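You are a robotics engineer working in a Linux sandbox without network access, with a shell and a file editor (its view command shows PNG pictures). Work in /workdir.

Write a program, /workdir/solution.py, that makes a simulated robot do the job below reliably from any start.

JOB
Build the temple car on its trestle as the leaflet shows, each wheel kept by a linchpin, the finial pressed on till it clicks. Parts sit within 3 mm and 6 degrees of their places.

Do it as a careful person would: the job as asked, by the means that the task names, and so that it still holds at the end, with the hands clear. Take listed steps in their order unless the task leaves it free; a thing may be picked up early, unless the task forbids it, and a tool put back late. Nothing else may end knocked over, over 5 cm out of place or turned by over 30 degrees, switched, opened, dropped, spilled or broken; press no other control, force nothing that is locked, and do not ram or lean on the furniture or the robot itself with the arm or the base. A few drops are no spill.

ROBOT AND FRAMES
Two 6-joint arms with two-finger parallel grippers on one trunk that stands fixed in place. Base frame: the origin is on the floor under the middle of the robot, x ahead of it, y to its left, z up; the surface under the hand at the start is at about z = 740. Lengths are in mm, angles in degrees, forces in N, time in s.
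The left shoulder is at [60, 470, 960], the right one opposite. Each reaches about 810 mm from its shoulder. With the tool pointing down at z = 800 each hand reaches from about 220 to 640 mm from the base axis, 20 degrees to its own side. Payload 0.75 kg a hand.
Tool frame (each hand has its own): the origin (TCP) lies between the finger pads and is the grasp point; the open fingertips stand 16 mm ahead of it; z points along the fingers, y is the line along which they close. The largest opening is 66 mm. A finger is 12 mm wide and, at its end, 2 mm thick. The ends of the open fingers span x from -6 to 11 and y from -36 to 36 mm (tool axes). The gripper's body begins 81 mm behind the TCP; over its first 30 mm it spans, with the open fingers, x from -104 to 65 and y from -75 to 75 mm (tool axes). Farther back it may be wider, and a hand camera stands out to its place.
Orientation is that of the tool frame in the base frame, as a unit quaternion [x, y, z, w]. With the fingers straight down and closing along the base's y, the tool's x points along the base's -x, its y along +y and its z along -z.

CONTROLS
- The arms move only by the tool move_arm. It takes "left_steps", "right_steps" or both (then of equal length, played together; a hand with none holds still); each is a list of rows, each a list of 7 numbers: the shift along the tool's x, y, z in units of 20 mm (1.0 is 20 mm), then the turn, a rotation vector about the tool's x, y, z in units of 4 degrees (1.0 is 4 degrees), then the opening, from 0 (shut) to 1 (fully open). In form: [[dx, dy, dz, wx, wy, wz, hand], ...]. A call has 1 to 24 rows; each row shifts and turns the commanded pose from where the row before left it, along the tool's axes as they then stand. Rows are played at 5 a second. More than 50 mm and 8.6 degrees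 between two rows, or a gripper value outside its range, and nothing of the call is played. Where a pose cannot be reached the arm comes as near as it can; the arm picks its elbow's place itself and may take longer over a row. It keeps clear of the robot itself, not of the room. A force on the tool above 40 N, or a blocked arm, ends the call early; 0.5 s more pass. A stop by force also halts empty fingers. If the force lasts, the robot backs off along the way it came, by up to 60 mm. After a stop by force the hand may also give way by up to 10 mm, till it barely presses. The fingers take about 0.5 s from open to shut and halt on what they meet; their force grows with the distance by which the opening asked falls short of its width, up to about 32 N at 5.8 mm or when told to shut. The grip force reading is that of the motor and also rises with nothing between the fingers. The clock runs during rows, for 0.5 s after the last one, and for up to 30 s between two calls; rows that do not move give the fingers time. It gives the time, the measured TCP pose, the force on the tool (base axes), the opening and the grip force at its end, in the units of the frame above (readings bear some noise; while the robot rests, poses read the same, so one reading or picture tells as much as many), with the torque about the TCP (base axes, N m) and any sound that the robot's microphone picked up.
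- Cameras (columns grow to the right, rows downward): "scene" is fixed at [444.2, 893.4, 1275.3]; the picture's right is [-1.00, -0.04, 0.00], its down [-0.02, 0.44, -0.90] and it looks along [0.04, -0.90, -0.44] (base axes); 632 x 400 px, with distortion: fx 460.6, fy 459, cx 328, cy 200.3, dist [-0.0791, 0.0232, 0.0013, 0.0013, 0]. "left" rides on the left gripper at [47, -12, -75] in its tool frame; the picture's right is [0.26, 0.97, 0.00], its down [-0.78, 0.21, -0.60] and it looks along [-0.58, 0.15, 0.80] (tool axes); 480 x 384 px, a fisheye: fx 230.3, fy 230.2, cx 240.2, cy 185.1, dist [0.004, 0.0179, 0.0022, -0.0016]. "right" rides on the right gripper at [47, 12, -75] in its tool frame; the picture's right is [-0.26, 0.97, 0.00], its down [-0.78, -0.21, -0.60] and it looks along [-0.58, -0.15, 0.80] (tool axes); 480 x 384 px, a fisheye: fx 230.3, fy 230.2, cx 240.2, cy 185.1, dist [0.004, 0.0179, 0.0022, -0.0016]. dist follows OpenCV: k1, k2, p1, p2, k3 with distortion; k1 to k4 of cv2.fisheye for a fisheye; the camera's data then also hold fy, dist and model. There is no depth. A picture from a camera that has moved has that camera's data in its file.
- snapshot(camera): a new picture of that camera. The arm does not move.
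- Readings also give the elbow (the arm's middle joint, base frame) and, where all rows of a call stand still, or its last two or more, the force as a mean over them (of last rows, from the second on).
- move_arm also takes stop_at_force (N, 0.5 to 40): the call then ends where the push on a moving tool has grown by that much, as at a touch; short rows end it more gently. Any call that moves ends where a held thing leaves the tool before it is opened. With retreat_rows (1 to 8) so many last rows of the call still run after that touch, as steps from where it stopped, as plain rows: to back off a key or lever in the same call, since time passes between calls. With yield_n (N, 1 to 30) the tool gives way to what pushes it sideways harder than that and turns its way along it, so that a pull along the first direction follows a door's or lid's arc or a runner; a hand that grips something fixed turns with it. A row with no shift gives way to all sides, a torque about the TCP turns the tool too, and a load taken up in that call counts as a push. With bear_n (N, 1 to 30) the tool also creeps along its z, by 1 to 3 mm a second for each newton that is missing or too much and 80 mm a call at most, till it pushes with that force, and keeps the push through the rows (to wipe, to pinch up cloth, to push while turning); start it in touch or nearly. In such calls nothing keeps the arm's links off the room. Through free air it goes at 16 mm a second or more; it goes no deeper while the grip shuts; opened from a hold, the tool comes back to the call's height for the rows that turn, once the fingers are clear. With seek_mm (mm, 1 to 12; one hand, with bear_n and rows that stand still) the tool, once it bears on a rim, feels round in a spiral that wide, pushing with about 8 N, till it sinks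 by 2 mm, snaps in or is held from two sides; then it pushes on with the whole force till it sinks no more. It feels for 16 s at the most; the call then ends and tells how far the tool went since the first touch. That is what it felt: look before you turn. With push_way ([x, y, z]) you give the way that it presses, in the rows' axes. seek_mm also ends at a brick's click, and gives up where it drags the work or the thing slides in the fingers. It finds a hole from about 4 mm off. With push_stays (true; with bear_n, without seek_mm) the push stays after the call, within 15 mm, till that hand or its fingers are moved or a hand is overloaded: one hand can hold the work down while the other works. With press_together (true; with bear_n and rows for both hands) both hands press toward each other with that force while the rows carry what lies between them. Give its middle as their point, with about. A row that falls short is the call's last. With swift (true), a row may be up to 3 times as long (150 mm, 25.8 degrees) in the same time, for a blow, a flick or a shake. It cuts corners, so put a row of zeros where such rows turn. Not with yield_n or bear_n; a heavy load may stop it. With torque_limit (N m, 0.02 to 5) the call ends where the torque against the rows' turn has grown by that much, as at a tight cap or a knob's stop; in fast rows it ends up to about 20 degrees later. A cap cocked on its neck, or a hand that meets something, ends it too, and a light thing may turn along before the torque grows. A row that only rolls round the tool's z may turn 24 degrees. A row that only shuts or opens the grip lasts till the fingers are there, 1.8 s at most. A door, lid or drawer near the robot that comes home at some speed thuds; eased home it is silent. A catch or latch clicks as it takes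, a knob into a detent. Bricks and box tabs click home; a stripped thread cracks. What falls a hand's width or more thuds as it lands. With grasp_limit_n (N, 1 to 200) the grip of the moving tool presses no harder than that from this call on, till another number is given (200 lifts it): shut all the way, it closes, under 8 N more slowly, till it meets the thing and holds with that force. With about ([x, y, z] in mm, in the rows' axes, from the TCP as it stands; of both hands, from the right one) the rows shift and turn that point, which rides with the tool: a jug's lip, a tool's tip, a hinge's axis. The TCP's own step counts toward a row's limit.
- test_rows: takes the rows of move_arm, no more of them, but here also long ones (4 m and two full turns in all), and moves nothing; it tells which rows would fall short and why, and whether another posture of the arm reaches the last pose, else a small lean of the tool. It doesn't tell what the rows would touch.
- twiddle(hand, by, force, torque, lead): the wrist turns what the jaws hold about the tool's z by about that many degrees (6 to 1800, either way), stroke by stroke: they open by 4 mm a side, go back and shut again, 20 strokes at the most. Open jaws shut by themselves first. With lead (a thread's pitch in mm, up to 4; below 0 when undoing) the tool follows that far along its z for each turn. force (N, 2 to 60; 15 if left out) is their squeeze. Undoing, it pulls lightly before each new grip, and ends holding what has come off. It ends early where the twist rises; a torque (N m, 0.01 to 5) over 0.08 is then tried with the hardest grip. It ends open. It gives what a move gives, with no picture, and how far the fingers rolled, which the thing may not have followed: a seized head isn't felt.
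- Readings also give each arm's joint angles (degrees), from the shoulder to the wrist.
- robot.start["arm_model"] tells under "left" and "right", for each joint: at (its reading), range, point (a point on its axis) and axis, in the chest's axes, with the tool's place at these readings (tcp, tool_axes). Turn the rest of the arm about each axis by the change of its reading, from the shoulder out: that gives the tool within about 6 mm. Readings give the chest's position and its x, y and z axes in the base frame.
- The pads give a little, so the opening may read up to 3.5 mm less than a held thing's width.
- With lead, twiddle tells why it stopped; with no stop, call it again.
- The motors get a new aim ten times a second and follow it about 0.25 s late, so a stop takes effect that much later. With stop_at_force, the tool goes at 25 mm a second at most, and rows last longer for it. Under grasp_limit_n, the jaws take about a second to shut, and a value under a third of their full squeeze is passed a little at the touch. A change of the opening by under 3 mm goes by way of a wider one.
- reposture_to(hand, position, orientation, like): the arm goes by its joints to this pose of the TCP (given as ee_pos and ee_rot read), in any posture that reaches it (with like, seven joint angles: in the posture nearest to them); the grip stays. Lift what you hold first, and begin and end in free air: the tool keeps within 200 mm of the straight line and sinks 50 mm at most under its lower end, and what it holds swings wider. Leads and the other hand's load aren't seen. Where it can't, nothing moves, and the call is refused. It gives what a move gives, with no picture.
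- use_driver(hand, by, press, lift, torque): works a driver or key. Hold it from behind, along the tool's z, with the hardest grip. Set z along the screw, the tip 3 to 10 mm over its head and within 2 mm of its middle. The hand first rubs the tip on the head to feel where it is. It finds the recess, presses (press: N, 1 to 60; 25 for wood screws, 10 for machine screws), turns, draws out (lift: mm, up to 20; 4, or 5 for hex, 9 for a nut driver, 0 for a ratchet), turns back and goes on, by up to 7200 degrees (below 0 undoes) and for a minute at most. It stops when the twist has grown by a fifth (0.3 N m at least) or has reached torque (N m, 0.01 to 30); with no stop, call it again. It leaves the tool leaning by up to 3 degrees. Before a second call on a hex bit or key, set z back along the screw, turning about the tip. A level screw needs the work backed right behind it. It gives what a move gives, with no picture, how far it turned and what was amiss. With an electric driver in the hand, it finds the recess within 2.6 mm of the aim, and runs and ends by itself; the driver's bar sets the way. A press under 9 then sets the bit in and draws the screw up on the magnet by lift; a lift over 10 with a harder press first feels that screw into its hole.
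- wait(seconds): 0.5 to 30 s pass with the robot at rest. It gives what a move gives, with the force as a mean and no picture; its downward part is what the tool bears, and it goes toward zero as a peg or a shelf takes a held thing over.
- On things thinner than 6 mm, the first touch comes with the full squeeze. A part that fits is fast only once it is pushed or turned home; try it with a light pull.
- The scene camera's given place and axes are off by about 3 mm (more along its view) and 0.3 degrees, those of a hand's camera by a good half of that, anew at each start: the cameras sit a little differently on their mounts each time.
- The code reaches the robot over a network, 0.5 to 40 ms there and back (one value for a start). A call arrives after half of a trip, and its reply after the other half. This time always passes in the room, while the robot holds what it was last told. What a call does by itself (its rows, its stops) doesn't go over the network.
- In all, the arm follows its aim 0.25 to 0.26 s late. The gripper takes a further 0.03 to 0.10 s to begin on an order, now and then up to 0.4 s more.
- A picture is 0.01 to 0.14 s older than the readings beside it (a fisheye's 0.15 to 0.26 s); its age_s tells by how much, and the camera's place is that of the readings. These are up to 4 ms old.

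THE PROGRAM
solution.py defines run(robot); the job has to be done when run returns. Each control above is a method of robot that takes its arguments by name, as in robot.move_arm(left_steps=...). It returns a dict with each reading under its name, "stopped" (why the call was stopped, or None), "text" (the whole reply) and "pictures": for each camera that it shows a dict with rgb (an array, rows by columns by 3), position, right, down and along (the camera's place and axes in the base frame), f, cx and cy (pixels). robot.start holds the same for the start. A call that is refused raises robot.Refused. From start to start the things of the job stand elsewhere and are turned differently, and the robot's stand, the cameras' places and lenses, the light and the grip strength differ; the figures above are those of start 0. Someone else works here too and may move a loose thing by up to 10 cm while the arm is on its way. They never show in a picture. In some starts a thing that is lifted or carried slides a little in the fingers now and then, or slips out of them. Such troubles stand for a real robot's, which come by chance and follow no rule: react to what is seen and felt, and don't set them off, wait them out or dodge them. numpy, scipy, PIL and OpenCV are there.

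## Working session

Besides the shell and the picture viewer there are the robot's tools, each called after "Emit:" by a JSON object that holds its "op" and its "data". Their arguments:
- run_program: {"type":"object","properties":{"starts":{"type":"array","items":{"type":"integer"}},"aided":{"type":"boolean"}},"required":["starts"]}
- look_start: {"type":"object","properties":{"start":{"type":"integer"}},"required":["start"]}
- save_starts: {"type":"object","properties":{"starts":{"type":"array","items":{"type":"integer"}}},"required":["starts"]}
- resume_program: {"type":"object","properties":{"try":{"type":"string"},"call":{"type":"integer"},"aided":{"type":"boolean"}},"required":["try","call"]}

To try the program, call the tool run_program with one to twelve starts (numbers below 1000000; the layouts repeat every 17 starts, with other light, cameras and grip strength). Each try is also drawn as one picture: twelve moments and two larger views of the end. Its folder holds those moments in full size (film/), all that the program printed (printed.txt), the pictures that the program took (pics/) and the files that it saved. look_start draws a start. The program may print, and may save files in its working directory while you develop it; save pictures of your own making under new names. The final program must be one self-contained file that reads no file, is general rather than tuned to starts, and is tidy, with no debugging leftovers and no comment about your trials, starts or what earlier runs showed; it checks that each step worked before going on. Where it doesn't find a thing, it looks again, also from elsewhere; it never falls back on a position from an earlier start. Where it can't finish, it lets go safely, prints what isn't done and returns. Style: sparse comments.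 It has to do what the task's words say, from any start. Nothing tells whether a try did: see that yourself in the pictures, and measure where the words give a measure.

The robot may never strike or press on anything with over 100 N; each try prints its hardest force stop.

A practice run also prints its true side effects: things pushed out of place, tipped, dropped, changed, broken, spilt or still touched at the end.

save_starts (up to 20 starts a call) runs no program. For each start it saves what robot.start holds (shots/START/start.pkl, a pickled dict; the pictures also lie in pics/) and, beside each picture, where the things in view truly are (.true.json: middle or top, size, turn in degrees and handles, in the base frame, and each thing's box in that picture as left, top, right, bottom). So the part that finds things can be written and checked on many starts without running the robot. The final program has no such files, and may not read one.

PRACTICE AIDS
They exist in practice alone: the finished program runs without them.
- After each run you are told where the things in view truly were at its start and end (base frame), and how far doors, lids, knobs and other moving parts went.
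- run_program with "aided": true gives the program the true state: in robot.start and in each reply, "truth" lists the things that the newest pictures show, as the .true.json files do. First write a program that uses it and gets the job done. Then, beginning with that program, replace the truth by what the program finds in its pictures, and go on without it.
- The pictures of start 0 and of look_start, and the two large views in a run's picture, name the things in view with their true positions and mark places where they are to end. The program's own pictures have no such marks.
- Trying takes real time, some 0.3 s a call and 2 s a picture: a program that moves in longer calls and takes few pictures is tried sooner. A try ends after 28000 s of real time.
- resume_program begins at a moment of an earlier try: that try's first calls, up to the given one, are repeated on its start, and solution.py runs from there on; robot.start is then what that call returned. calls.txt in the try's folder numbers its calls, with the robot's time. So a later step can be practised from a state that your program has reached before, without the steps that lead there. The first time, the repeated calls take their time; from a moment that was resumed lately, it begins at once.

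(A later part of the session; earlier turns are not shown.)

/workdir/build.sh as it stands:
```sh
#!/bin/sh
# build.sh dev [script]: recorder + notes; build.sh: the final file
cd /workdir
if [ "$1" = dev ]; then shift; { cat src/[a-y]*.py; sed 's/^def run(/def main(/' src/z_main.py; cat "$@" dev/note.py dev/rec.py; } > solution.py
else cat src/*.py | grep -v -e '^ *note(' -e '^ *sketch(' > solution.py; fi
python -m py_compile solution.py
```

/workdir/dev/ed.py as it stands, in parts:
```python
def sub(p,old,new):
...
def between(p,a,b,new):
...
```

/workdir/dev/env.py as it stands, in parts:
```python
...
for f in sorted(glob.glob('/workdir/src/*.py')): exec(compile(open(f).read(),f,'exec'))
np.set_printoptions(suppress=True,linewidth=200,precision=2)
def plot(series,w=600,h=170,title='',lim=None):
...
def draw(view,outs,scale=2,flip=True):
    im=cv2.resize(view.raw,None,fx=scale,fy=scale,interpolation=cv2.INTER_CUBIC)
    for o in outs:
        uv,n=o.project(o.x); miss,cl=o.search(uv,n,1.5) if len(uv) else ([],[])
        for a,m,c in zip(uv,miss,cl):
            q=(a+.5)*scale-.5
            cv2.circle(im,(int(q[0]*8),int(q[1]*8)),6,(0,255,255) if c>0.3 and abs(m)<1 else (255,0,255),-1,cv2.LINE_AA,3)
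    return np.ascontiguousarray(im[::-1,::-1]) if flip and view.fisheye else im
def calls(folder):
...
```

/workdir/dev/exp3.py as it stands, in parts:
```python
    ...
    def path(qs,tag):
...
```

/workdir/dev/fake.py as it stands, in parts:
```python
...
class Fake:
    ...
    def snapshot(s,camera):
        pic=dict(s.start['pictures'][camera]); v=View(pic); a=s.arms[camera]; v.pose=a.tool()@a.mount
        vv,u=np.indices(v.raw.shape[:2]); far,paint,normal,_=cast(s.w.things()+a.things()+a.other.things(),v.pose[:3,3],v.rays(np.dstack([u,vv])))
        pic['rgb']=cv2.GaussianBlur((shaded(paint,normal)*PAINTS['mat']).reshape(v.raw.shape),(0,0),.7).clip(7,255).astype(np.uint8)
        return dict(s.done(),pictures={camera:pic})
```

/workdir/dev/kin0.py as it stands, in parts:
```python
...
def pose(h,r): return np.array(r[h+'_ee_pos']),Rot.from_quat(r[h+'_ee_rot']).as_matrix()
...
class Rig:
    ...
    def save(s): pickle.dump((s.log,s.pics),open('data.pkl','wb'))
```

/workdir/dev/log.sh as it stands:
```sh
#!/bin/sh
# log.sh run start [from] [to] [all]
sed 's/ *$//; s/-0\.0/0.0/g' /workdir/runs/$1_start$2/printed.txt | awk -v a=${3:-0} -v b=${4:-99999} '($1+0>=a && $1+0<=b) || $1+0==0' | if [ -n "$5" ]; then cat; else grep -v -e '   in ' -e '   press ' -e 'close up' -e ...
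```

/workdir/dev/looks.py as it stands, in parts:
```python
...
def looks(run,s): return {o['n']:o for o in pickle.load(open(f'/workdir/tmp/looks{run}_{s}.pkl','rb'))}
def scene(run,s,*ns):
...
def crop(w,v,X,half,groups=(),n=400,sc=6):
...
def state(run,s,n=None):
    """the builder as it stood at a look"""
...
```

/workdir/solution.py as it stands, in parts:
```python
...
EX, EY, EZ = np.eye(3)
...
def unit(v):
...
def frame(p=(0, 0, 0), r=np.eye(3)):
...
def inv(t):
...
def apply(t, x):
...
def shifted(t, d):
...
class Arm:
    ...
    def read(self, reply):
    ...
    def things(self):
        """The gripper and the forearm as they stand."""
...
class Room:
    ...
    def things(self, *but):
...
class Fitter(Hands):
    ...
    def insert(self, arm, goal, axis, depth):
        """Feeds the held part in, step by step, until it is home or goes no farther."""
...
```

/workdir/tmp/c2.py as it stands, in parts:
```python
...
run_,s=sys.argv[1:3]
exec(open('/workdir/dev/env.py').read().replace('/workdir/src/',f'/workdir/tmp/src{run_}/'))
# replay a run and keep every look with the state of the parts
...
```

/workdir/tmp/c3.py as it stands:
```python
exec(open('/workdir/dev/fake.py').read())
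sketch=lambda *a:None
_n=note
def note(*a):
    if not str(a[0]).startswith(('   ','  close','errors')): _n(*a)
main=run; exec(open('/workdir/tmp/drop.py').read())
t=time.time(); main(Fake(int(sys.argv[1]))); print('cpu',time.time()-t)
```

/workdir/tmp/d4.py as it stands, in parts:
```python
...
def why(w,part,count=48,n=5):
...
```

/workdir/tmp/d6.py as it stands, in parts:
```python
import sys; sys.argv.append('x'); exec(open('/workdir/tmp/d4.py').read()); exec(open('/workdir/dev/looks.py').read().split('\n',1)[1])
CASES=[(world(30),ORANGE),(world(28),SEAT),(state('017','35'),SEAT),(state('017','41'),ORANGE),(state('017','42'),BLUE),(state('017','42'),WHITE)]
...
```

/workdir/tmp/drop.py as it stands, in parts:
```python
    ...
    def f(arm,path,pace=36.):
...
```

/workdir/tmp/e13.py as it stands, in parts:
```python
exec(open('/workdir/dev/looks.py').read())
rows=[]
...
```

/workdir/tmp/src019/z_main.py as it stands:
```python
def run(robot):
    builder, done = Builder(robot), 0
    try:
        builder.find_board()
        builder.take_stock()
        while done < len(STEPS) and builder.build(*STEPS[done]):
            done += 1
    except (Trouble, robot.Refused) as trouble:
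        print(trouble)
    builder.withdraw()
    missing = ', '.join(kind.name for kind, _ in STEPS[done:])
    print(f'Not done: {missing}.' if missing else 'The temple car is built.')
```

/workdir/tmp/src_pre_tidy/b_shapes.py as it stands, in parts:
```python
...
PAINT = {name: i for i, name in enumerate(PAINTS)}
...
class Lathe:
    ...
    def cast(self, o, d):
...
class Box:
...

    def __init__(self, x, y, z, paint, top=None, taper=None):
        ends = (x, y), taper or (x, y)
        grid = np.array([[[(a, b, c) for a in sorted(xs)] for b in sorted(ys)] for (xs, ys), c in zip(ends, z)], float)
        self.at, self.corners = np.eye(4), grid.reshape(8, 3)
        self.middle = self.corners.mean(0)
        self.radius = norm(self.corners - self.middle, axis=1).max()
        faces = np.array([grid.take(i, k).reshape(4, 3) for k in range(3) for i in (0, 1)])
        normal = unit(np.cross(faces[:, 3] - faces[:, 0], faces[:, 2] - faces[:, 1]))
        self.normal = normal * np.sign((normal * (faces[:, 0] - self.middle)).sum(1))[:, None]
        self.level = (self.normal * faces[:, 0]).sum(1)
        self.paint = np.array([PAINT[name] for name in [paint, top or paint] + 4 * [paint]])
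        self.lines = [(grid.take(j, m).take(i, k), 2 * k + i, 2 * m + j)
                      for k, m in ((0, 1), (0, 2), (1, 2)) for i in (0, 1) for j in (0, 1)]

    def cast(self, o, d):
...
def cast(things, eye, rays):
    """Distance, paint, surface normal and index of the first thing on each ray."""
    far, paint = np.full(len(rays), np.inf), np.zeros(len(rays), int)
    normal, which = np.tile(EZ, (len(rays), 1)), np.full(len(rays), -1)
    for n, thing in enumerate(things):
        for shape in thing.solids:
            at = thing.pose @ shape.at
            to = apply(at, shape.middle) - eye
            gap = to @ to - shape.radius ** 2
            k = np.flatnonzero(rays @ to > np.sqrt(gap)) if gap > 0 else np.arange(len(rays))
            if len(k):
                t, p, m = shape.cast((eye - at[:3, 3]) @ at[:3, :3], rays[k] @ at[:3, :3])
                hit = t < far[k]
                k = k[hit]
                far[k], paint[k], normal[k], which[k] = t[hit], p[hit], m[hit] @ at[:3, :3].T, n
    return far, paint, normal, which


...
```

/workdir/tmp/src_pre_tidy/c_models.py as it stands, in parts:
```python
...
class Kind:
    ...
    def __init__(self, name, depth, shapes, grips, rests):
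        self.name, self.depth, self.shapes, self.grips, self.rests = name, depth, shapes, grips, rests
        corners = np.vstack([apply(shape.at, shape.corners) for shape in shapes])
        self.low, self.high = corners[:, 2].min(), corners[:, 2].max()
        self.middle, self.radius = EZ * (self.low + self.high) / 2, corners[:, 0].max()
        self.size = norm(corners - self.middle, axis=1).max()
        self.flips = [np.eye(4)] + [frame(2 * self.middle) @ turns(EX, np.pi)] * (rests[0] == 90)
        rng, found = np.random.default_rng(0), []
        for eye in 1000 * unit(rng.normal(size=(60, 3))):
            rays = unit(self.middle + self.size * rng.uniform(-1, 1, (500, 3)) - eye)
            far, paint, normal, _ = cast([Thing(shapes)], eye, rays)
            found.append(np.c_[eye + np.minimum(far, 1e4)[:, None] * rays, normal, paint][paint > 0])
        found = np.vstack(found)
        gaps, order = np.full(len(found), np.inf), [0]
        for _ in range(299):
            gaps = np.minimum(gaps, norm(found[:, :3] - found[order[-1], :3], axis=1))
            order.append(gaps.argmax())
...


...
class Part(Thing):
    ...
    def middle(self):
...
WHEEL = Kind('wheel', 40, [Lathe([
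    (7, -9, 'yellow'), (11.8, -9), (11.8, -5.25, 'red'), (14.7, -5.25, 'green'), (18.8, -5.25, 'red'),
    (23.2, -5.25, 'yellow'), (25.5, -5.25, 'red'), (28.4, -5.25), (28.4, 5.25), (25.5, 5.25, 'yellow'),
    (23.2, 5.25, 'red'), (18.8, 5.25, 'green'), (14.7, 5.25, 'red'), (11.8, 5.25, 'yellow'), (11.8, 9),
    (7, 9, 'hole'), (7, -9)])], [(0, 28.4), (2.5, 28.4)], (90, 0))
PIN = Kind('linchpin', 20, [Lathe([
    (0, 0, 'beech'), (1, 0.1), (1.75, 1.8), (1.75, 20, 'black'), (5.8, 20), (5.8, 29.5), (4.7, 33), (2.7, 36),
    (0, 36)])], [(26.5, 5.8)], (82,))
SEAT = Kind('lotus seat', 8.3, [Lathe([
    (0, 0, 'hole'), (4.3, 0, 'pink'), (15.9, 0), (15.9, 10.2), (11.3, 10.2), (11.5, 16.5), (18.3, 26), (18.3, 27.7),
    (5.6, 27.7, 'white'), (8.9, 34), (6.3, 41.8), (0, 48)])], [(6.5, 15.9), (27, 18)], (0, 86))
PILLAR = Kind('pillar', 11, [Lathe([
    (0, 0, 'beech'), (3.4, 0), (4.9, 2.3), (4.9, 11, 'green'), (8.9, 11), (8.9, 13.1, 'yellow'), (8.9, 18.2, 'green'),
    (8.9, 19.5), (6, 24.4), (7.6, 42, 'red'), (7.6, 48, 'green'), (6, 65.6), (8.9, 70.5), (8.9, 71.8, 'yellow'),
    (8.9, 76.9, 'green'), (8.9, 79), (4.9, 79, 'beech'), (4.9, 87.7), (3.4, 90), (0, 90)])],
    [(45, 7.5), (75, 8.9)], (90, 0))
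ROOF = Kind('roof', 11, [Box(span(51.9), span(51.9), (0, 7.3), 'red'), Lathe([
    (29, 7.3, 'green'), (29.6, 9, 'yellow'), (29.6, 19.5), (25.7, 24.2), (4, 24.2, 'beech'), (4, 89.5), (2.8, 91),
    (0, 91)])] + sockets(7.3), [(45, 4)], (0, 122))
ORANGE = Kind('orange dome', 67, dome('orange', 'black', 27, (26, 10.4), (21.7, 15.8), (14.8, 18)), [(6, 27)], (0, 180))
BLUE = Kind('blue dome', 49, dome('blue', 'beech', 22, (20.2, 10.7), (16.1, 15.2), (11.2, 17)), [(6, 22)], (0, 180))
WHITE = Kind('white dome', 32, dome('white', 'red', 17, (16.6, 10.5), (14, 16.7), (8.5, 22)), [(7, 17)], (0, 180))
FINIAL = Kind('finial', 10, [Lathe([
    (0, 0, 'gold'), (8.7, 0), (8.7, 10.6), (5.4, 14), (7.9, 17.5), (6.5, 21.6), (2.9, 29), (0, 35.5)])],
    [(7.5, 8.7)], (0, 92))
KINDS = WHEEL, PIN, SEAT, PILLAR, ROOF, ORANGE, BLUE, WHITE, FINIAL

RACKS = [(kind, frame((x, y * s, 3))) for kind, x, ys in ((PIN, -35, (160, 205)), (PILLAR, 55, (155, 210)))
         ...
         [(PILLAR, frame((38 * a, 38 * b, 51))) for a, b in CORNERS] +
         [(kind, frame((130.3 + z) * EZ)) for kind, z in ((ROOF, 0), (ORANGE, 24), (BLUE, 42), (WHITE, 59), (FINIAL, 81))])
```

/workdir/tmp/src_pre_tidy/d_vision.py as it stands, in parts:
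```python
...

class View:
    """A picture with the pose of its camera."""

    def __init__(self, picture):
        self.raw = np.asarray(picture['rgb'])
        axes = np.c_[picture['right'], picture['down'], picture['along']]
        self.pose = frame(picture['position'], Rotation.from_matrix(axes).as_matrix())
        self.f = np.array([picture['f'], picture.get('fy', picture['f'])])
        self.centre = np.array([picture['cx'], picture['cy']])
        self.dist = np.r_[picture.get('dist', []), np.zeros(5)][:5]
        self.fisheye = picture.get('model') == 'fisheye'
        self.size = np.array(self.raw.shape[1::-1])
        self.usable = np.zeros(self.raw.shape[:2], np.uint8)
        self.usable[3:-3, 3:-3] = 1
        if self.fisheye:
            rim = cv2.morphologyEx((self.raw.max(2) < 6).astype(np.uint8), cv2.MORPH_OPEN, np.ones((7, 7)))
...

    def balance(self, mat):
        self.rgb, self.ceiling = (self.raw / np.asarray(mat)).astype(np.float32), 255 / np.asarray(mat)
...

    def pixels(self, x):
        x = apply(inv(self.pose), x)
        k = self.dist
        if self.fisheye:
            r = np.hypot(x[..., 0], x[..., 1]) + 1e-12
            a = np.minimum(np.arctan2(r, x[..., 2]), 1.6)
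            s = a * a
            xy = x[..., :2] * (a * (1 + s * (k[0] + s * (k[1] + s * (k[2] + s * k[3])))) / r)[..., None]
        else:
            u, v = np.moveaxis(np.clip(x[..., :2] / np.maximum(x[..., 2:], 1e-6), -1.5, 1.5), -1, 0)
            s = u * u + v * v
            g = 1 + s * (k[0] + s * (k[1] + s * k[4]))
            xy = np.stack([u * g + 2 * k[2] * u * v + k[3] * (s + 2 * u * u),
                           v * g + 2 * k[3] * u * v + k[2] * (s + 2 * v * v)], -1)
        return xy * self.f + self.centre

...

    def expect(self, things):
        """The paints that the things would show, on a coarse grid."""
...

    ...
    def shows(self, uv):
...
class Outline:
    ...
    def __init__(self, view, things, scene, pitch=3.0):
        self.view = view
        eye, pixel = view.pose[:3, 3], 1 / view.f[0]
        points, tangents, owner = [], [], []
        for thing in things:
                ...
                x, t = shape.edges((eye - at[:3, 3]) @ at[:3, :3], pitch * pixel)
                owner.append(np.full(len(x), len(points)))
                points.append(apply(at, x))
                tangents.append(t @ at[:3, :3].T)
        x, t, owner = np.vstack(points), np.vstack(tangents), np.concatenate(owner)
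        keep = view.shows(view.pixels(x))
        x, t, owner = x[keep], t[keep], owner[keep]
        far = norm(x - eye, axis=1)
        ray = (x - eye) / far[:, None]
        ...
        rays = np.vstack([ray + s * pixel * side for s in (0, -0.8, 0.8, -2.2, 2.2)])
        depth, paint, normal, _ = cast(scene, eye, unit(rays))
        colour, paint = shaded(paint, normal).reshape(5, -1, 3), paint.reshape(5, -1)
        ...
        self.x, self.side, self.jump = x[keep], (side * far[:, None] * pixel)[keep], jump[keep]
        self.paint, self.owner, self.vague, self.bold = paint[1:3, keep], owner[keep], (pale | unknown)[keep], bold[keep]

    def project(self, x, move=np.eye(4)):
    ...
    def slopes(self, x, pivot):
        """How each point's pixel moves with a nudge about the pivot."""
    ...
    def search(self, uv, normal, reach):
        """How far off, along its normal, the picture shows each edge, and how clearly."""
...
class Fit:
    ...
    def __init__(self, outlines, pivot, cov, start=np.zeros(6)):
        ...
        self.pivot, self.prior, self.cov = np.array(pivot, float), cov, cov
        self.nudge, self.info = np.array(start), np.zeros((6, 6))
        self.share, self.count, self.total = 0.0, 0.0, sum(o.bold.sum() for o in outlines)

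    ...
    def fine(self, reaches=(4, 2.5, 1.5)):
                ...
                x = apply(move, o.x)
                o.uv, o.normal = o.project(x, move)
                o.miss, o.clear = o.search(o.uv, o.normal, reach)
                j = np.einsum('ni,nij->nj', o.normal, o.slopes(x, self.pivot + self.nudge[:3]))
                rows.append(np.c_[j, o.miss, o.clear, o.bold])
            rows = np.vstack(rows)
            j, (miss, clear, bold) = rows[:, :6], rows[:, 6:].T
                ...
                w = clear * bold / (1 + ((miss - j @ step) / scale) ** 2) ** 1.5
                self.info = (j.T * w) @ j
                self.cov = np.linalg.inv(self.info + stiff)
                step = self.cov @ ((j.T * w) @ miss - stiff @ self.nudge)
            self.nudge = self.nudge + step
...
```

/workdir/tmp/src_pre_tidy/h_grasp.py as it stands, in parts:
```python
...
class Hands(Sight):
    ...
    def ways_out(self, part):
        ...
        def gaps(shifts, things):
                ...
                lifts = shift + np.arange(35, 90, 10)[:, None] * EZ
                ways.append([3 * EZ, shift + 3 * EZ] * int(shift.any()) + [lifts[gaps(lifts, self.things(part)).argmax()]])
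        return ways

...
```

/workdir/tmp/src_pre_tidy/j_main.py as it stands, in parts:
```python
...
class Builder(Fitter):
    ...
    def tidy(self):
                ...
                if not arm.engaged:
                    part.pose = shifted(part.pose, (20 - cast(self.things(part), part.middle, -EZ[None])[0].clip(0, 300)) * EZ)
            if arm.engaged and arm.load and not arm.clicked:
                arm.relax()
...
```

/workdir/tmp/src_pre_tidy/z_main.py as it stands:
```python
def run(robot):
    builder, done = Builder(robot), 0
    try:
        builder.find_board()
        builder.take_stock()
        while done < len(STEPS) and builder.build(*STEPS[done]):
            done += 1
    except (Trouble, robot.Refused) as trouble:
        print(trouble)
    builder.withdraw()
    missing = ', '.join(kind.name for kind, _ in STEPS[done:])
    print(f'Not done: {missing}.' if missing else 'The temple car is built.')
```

```bash
cd /workdir && python - <<'E'
import sys; sys.path.insert(0,'dev')
from ed import *
# cast without the index
sub('b_shapes.py','"""Distance, paint, surface normal and index of the first thing on each ray."""','"""Distance, paint and surface normal of the first thing on each ray."""')
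sub('b_shapes.py','''    far, paint = np.full(len(rays), np.inf), np.zeros(len(rays), int)
    normal, which = np.tile(EZ, (len(rays), 1)), np.full(len(rays), -1)
    for n, thing in enumerate(things):
''','''    far, paint, normal = np.full(len(rays), np.inf), np.zeros(len(rays), int), np.tile(EZ, (len(rays), 1))
    for thing in things:
''')
sub('b_shapes.py','''far[k], paint[k], normal[k], which[k] = t[hit], p[hit], m[hit] @ at[:3, :3].T, n
    return far, paint, normal, which''','''far[k], paint[k], normal[k] = t[hit], p[hit], m[hit] @ at[:3, :3].T
    return far, paint, normal''')
sub('c_models.py','far, paint, normal, _ = cast','far, paint, normal = cast')
sub('d_vision.py','depth, paint, normal, _ = cast','depth, paint, normal = cast')
# box
sub('b_shapes.py','paint, top=None, taper=None','paint, taper=None')
sub('b_shapes.py','''        self.paint = np.array([PAINT[name] for name in [paint, top or paint] + 4 * [paint]])
''','''        self.paint = np.full(6, PAINT[paint])
''')
# outline
sub('d_vision.py','points, tangents, owner = [], [], []','points, tangents = [], []')
sub('d_vision.py','''                owner.append(np.full(len(x), len(points)))
''','')
sub('d_vision.py','''        x, t, owner = np.vstack(points), np.vstack(tangents), np.concatenate(owner)
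        keep = view.shows(view.pixels(x))
        x, t, owner = x[keep], t[keep], owner[keep]
''','''        keep = view.shows(view.pixels(np.vstack(points)))
        x, t = np.vstack(points)[keep], np.vstack(tangents)[keep]
''')
sub('d_vision.py','self.paint, self.owner, self.vague, self.bold = paint[1:3, keep], owner[keep], (pale | unknown)[keep], bold[keep]','self.vague, self.bold = (pale | unknown)[keep], bold[keep]')
# fit
sub('d_vision.py','''        self.nudge, self.info = np.array(start), np.zeros((6, 6))
''','''        self.nudge = np.array(start)
''')
sub('d_vision.py','''                o.uv, o.normal = o.project(x, move)
                o.miss, o.clear = o.search(o.uv, o.normal, reach)
                j = np.einsum('ni,nij->nj', o.normal, o.slopes(x, self.pivot + self.nudge[:3]))
                rows.append(np.c_[j, o.miss, o.clear, o.bold])
''','''                uv, normal = o.project(x, move)
                j = np.einsum('ni,nij->nj', normal, o.slopes(x, self.pivot + self.nudge[:3]))
                rows.append(np.column_stack([j, *o.search(uv, normal, reach), o.bold]))
''')
sub('d_vision.py','''                self.info = (j.T * w) @ j
                self.cov = np.linalg.inv(self.info + stiff)
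''','''                self.cov = np.linalg.inv((j.T * w) @ j + stiff)
''')
# fisheye only
between('d_vision.py','class View:','    def balance(','''class View:
    """A picture from a hand's fisheye camera, with the camera's pose."""

    def __init__(self, picture):
        self.raw, self.pose, self.hands = np.asarray(picture['rgb']), np.eye(4), []
        self.f = np.array([picture['f'], picture['fy']])
        self.centre = np.array([picture['cx'], picture['cy']])
        self.dist = np.array(picture['dist'], float)
        self.size = np.array(self.raw.shape[1::-1])
        rim = cv2.morphologyEx((self.raw.max(2) < 6).astype(np.uint8), cv2.MORPH_OPEN, np.ones((7, 7)))
        v, u = np.indices(rim.shape)
        rim[np.hypot(u - self.centre[0], v - self.centre[1]) < 0.95 * self.f[0]] = 0
        self.lens = self.usable = np.pad(1 - cv2.dilate(rim, np.ones((13, 13)))[3:-3, 3:-3], 3)

''')
between('d_vision.py','    def pixels(','    def expect(','''    def pixels(self, x):
        x, k = apply(inv(self.pose), x), self.dist
        r = np.hypot(x[..., 0], x[..., 1]) + 1e-12
        a = np.minimum(np.arctan2(r, x[..., 2]), 1.6)
        s = a * a
        xy = x[..., :2] * (a * (1 + s * (k[0] + s * (k[1] + s * (k[2] + s * k[3])))) / r)[..., None]
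        return xy * self.f + self.centre

    def rays(self, uv):
        xy = ((np.asarray(uv, float) - self.centre) / self.f).reshape(-1, 1, 2)
        xy = cv2.fisheye.undistortPoints(xy, np.eye(3), self.dist)
        return unit(np.c_[xy[:, 0], np.ones(len(xy))]) @ self.pose[:3, :3].T

''')
sub('c_models.py','''KINDS = WHEEL, PIN, SEAT, PILLAR, ROOF, ORANGE, BLUE, WHITE, FINIAL
''','')
sub('c_models.py','''         [(kind, frame((130.3 + z) * EZ)) for kind, z in ((ROOF, 0), (ORANGE, 24), (BLUE, 42), (WHITE, 59), (FINIAL, 81))])''',
'''         [(kind, frame((130.3 + z) * EZ))
          for kind, z in ((ROOF, 0), (ORANGE, 24), (BLUE, 42), (WHITE, 59), (FINIAL, 81))])''')
sub('h_grasp.py','''                ways.append([3 * EZ, shift + 3 * EZ] * int(shift.any()) + [lifts[gaps(lifts, self.things(part)).argmax()]])
''','''                lift = lifts[gaps(lifts, self.things(part)).argmax()]
                ways.append([3 * EZ, shift + 3 * EZ, lift] if shift.any() else [lift])
''')
sub('j_main.py','''                    part.pose = shifted(part.pose, (20 - cast(self.things(part), part.middle, -EZ[None])[0].clip(0, 300)) * EZ)
''','''                    fall = cast(self.things(part), part.middle, -EZ[None])[0].clip(0, 300)
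                    part.pose = shifted(part.pose, (20 - fall) * EZ)
''')
s=open('dev/env.py').read()
s=s.replace("np.set_printoptions","""KINDS = WHEEL, PIN, SEAT, PILLAR, ROOF, ORANGE, BLUE, WHITE, FINIAL
np.set_printoptions""",1).replace("flip and view.fisheye","flip"); open('dev/env.py','w').write(s)
s=open('dev/fake.py').read(); open('dev/fake.py','w').write(s.replace('far,paint,normal,_=','far,paint,normal='))
E
./build.sh; awk 'length>120{print FILENAME": "FNR": "length}' solution.py; cat dev/looks.py | cut -c1-220; cat dev/regress.py | cut -c1-200 | head -30; cat tmp/c2.py | cut -c1-200; cat tmp/drop.py | cut -c1-200
```

```text
exec(open('/workdir/dev/env.py').read())
KN={K.name:K for K in KINDS}
class _R: start=pickle.load(open('/workdir/shots/0/start.pkl','rb'))
@functools.cache
def looks(run,s): return {o['n']:o for o in pickle.load(open(f'/workdir/tmp/looks{run}_{s}.pkl','rb'))}
def scene(run,s,*ns):
    w=Fitter(_R); V=[]; w.fences=[w.leaflet]
    for n in ns:
        o=looks(run,s)[n]; v=View(o['pic']); v.pose=o['pose']; v.balance(o['white']); v.o=o
        for name,(tool,width,fore) in zip(SIDE,o['hands']):
            tips,rest=fingers(width); v.hands=v.hands+[Thing(tips,rest+HAND+[Box((42,67),span(13,-13*SIDE[name]),(-98,-80),'hand')],tool),Thing([],[Box(span(30),span(34),(-50,FOREARM),'hand')],fore)]
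        v.hide(v.hands); V.append(v)
    w.parts=[]; w.held=None
    for k,pose,placed,held in o['parts']:
        p=Part(KN[k],pose); p.fitted=placed; w.parts.append(p)
        if held: w.held=p
    return w,V
def crop(w,v,X,half,groups=(),n=400,sc=6):
    im=cv2.resize(v.raw,None,fx=sc,fy=sc,interpolation=cv2.INTER_CUBIC)
    for th in groups:
        o=Outline(v,th,w.things()+v.hands+[w.leaflet],2)
        if not len(o.x): continue
        uv,nm=o.project(o.x); miss,cl=o.search(uv,nm,1.5)
        for a,m,c,b in zip(uv,miss,cl,o.bold): cv2.circle(im,tuple((((a+.5)*sc-.5)*8).astype(int).tolist()),int(2+8*b),(0,255,255) if c>.3 and abs(m)<1 else (255,0,255),-1,cv2.LINE_AA,3)
    z=X-v.pose[:3,3]; x=unit(np.cross(z,EZ)); y=unit(np.cross(z,x)); g=np.linspace(-1,1,n)*half
    return lookup(im,(v.pixels(X+g[None,:,None]*x+g[:,None,None]*y)+.5)*sc-.5).copy()
def nearest(w,v,K): return min((p for p in w.parts if p.kind is K and p.pose is not None),key=lambda p:norm(p.middle-apply(v.hands[2*(v.o['cam']=='right')].pose,(0,0,50))))
def state(run,s,n=None):
    """the builder as it stood at a look"""
    L=looks(run,s); o=L[max(k for k in L if n is None or k<=n)]; w=Builder(_R); w.fences=[w.leaflet]; w.parts=[]; w.trunk.pose=o['trunk']
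    for a,x in zip(w.arms,o['arms']): a.q,a.errors,a.base,a.mount=x
    for k,pose,placed,held in o['parts']:
        p=Part(KN[k],pose); p.fitted=placed; w.parts.append(p)
    return w
def of(w,K): return [p for p in w.parts if p.kind is K and not p.fitted][0]
# survey regression: python dev/regress.py [names]
exec(open('/workdir/dev/env.py').read())
import os
OFF={2:(0,100),4:(50,0),5:(0,-100),6:(0,-100),9:(0,-100),7:(0,50),16:(0,50),8:(50,-50)}
NAME={'wheel':'red wheel','lotus seat':'lotus seat','roof':'car roof','orange dome':'orange dome','blue dome':'blue dome','white dome':'white dome','finial':'finial'}
def load(name):
    st,out=pickle.load(open(f'/workdir/tmp/sv/{name}.pkl','rb'))
    class R:
        start=st
        def snapshot(s,camera): return s.rep
    r=R(); w=Builder(r); V=[]
    for cam,last,r.rep in out:
        for a in w.arms: a.read(last)
        V.append(w.look(w.arms[cam=='right']))
    globals()['note']=lambda *a:None; w.find_leaflet([v for v in V[2:] if v]); w.fences=[w.leaflet]
    T=[t for t in out[-1][2].get('truth') or []]
    for rep in [o[2] for o in out[::-1]]:
        T+=[t for t in rep.get('truth') or [] if t['name'] not in [u['name'] for u in T]]
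    return w,[v for v in V[2:] if v],T
if __name__=='__main__':
    names=sys.argv[1:] or sorted(f[:-4] for f in os.listdir('/workdir/tmp/sv') if f not in('013_17.pkl','013_26.pkl'))
    if names[0] in '01': names=sorted(f[:-4] for f in os.listdir('/workdir/tmp/sv') if f not in('013_17.pkl','013_26.pkl'))[int(names[0])::2]
    for name in names:
        w,V,T=load(name); S=[]; note=lambda *a:S.append(a[2]); L=int(name.split('_')[1])%17
        O=np.r_[np.add((514,48),OFF.get(L,(0,0))),758]
        P=[p for p in w.parts if p.pose is None]; t0=time.process_time(); w.find(P,V); out=[]
        for p,s in zip(P,S):
            if p.pose is None: out.append(f'{p.kind.name} MISSING'); continue
            c=[t for t in T if NAME[p.kind.name] in t['name']]; tilt=angle(p.pose[:3,2],EZ)/DEG
            if not c: 
import sys,glob as _g
run_,s=sys.argv[1:3]
exec(open('/workdir/dev/env.py').read().replace('/workdir/src/',f'/workdir/tmp/src{run_}/'))
# replay a run and keep every look with the state of the parts
out=[]; note=lambda *a:None; sketch=lambda *a:None; print_=print; print=lambda *a:None
old=Sight.look
def look(w,arm):
    pre=arm.tool()@arm.mount; v=old(w,arm)
    out.append(dict(n=COUNT[0],pic=dict(w.robot.last['pictures'][arm.name]),pose=v.pose,pre=pre,white=arm.white,cam=arm.name,hands=[(a.tool(),a.width,a.base@links(a.q+a.errors[:6])[1]) for a in w.arms
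        parts=[(p.kind.name,p.pose,p.fitted,any(a.load is p for a in w.arms)) for p in w.parts],truth=w.robot.last.get('truth'),q=arm.q,arms=[(a.q,a.errors,a.base,a.mount) for a in w.arms],trunk=w.tru
    if len(sys.argv)>3 and COUNT[0]>=int(sys.argv[3]): raise EOFError
    return v
Sight.look=look
if run_=='019': main=run; exec(open('/workdir/tmp/drop.py').read()); run=main
try: run(Replay(f'/workdir/runs/{run_}_start{s}'))
except BaseException as e: print_('ended',COUNT[0],repr(e)[:100])
pickle.dump(out,open(f'/workdir/tmp/looks{run_}_{s}.pkl','wb'))
print_(s,len(out))

_main=main
def main(robot):
    seed=int(abs(robot.start['left_force'][0]*1000+robot.start['right_force'][1]*100+robot.start['left_ee_pos'][0]*10+robot.start['right_force'][2]*10)); rng=np.random.default_rng(seed)
    if rng.random()<0.5: STEPS[:]=[STEPS[i] for i in (4,7,8,9,12)]; todo=[PIN,PIN,SEAT,PILLAR,PILLAR]
    else: STEPS[:]=STEPS[9:]; todo=[PILLAR,ROOF,(ORANGE,WHITE)[seed%2],FINIAL]
    print('PLAN',[k.name for k in todo]); follow=Arm.follow; dropped=[]
    def f(arm,path,pace=36.):
        if arm.load and arm.load.kind in todo and arm.load not in dropped:
            todo.remove(arm.load.kind); dropped.append(arm.load); u=rng.uniform(0.1,0.9)*(len(path)-1); k=int(u)
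            follow(arm,np.vstack([path[:k+1],path[k]+(u-k)*(path[k+1]-path[k])]),pace); note('DROP',arm.load.kind.name,arm.load.middle)
            w=min(1,(arm.width+10)/66)
            arm.call(arm.robot.move_arm,**{arm.name+'_steps':[[0]*6+[w]]*3+[[0]*7]*3}); arm.settle()
        follow(arm,path,pace)
    Arm.follow=f
    _main(robot)
```

```bash
cd /workdir && export OMP_NUM_THREADS=1 OPENBLAS_NUM_THREADS=1; (timeout 560 python tmp/c3.py 19 > tmp/f19.txt 2>&1 &) ; cat tmp/d4.py | cut -c1-260; dev/log.sh 019 71 | tail -22
```

```text
__name__='x'; exec(open('/workdir/tmp/d1.py').read())
def why(w,part,count=48,n=5):
  tools,widths,then=grasps(part.kind,count); tools=tools.reshape(-1,4,4); then=then.ravel(); widths=widths.ravel(); lift=w.ways_out(part)[-1]; print(part.kind.name,part.pose[:3,3],part.pose[:3,2],lift); lift=lift[-1]
  for arm in w.arms:
    T=part.pose@tools
    q=arm.solve(np.array([T,T@frame(-18*EZ),T@frame(-45*EZ),frame(lift)@T])); st=strain(q); ok=np.flatnonzero(np.isfinite(st.max(0)))
    board,*things=w.things(part)+w.fences
    print(arm.name,len(ok),np.isfinite(st[0]).sum())
    if not len(ok): continue
    G=np.array([clearance(arm.balls(q[s][:,ok],min(66,widths[0]+g))*(1,1,1,1.15),some,12.).min(0) for s,some,g in(([0],[board],11),([0],things,11),([1,2],things+[board],11),([3],things,0))]).T
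    for k in np.argsort(-(G+(0,3,3,3)).min(1)+st.max(0)[ok]*.5)[:n]:
        i=ok[k]; print(' z',T[i,:3,2],'y',T[i,:3,1],'tip',apply(tools[i],TIP).round(),'strain',st[:,i].round(1),'gaps',G[k].round(1),round(then[i],1))
if len(sys.argv)==1:
 for n,K in ((30,ORANGE),(28,SEAT)):
  w=world(n); why(w,[p for p in w.parts if p.kind is K][0])
the pillar is out of reach
294 TROUBLE
the pillar is out of reach
298 TROUBLE
the pillar is out of reach
302 TROUBLE
the pillar is out of reach
306 TROUBLE
the pillar is out of reach
310 TROUBLE
the pillar is out of reach
314 TROUBLE
the pillar is out of reach
318 TROUBLE
the pillar is out of reach
322 TROUBLE
the pillar is out of reach
326 TROUBLE
the pillar is out of reach
Not done: pillar, roof, orange dome, blue dome, white dome, finial.
calls 328 min 17 cpu 161 MB 342
```

```bash
cd /workdir && export OMP_NUM_THREADS=1 OPENBLAS_NUM_THREADS=1; cat > tmp/e1.py <<'E'
exec(open('/workdir/dev/looks.py').read())
note=lambda *a:None
src=open('/workdir/tmp/d4.py').read(); exec(src[src.index('def why'):src.index('if len(sys.argv)')])
w=state('019',71,310)
print([ (p.kind.name,p.middle) for p in w.parts if p.kind is PILLAR])
p=max([p for p in w.parts if p.kind is PILLAR],key=lambda p:p.middle[0])
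import re
print([l for l in open('runs/019_start71/printed.txt') if 'leaflet' in l])
w.fences=[]
why(w,p,72)
L=looks('019',71); ns=sorted(k for k in L if k<=310)[-2:]
w2,V=scene('019',71,*ns)
from PIL import Image
Image.fromarray(np.hstack([crop(w2,v,p.middle,150) for v in V])).save('tmp/v.png')
E
python tmp/e1.py
```

```text
[('pillar', array([38., 38., 96.])), ('pillar', array([-38.,  38.,  96.])), ('pillar', array([201.02, 175.78,  -9.33])), ('pillar', array([ 38., -38.,  96.]))]
['26 leaflet 23.85 [232.0 132.0 -18.0]\n']
pillar [224.41 214.22  -9.22] [-0.52 -0.85 -0.  ] [array([ 0.,  0., 35.])]
left 1094 1216
 z [ 0.48 -0.25 -0.84] y [ 0.72 -0.44  0.54] tip [ 0. -3. 75.] strain [0.9 0.6 0.4 0.6] gaps [-2.6 12.  12.  12. ] 2.1
 z [ 0.45 -0.31 -0.84] y [ 0.72 -0.44  0.54] tip [ 0. -3. 75.] strain [0.9 0.6 0.4 0.7] gaps [-2.5 12.  12.  12. ] 2.1
 z [ 0.48 -0.25 -0.84] y [-0.72  0.44 -0.54] tip [ 0. -3. 75.] strain [0.9 0.6 0.4 0.7] gaps [-2.6 12.  12.  12. ] 2.5
 z [ 0.45 -0.31 -0.84] y [-0.72  0.44 -0.54] tip [ 0. -3. 75.] strain [1.  0.6 0.4 0.7] gaps [-2.5 12.  12.  12. ] 2.6
 z [ 0.48 -0.25 -0.84] y [ 0.72 -0.44  0.54] tip [ 0. -3. 45.] strain [1.1 0.7 0.4 0.8] gaps [-2.5 12.  12.  12. ] 1.6
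right 0 0
```

View /workdir/tmp/v.png

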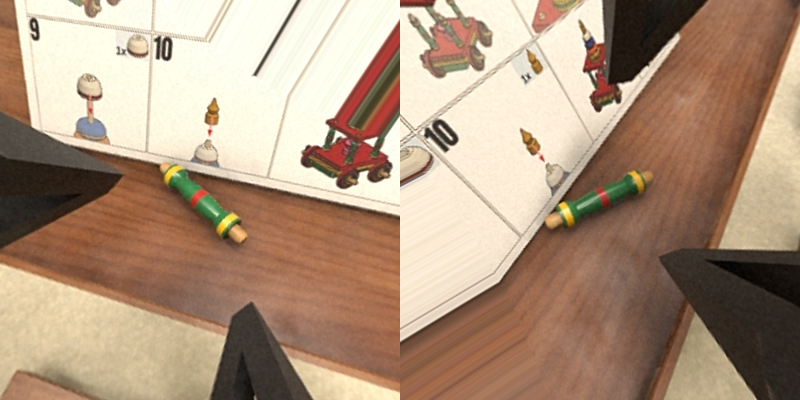

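```bash
cd /workdir && sleep 200; tail -5 tmp/f19.txt | cut -c1-200; grep -c . tmp/f19.txt; grep -n -e DROP -e Error -e found tmp/f19.txt | tail -12 | cut -c1-150
```

```text
669 gripped 17.40 16.90 [0.1 -0.1 0.1]
682   hold (0.99 0.80) [-0.0 0.1 -0.0 0.4 0.1 -0.0]
702 placed finial [0.0 0.1 0.0 0.3 0.0 -0.0] 1.00
The temple car is built.
cpu 130.89606499671936
115
9:27 found wheel 1.21 ([-164.4 -106.1 28.1] [1.0 -0.3 0.0])
10:27 found wheel 1.08 ([-193.1 100.3 29.0] [1.0 0.1 -0.0])
11:27 found finial 1.35 ([-96.0 -245.9 18.4] [-0.0 -0.0 1.0])
12:27 found white dome 0.99 ([-11.7 -419.9 11.1] [0.0 -0.0 1.0])
16:44 DROP pillar [93.9 207.2 161.1]
28:98 found pillar 0.84 ([44.0 41.2 80.2] [-0.4 -0.1 0.9])
52:305 DROP roof [29.6 98.0 209.6]
63:368 found roof 1.02 ([-55.1 322.8 13.5] [-0.0 0.1 1.0])
82:544 DROP white dome [-1.1 -1.3 272.5]
88:551 found white dome 0.88 ([-1.4 -1.9 242.3] [-0.0 -0.0 1.0])
97:620 DROP finial [-102.9 -232.4 225.2]
108:658 found finial 1.22 ([-145.7 -21.1 13.8] [-0.7 -0.4 0.5])
```

```bash
cd /workdir && ./build.sh && cp -r src tmp/src020 && grep -n "note\|sketch\|truth\|open(" solution.py | head; wc solution.py; df -h /workdir | tail -1; du -sh runs tmp
```

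```text
 1769 11494 90597 solution.py
/dev/vda        252G  7.1G   75G   9% /
4.0G	runs
1.7G	tmp
```

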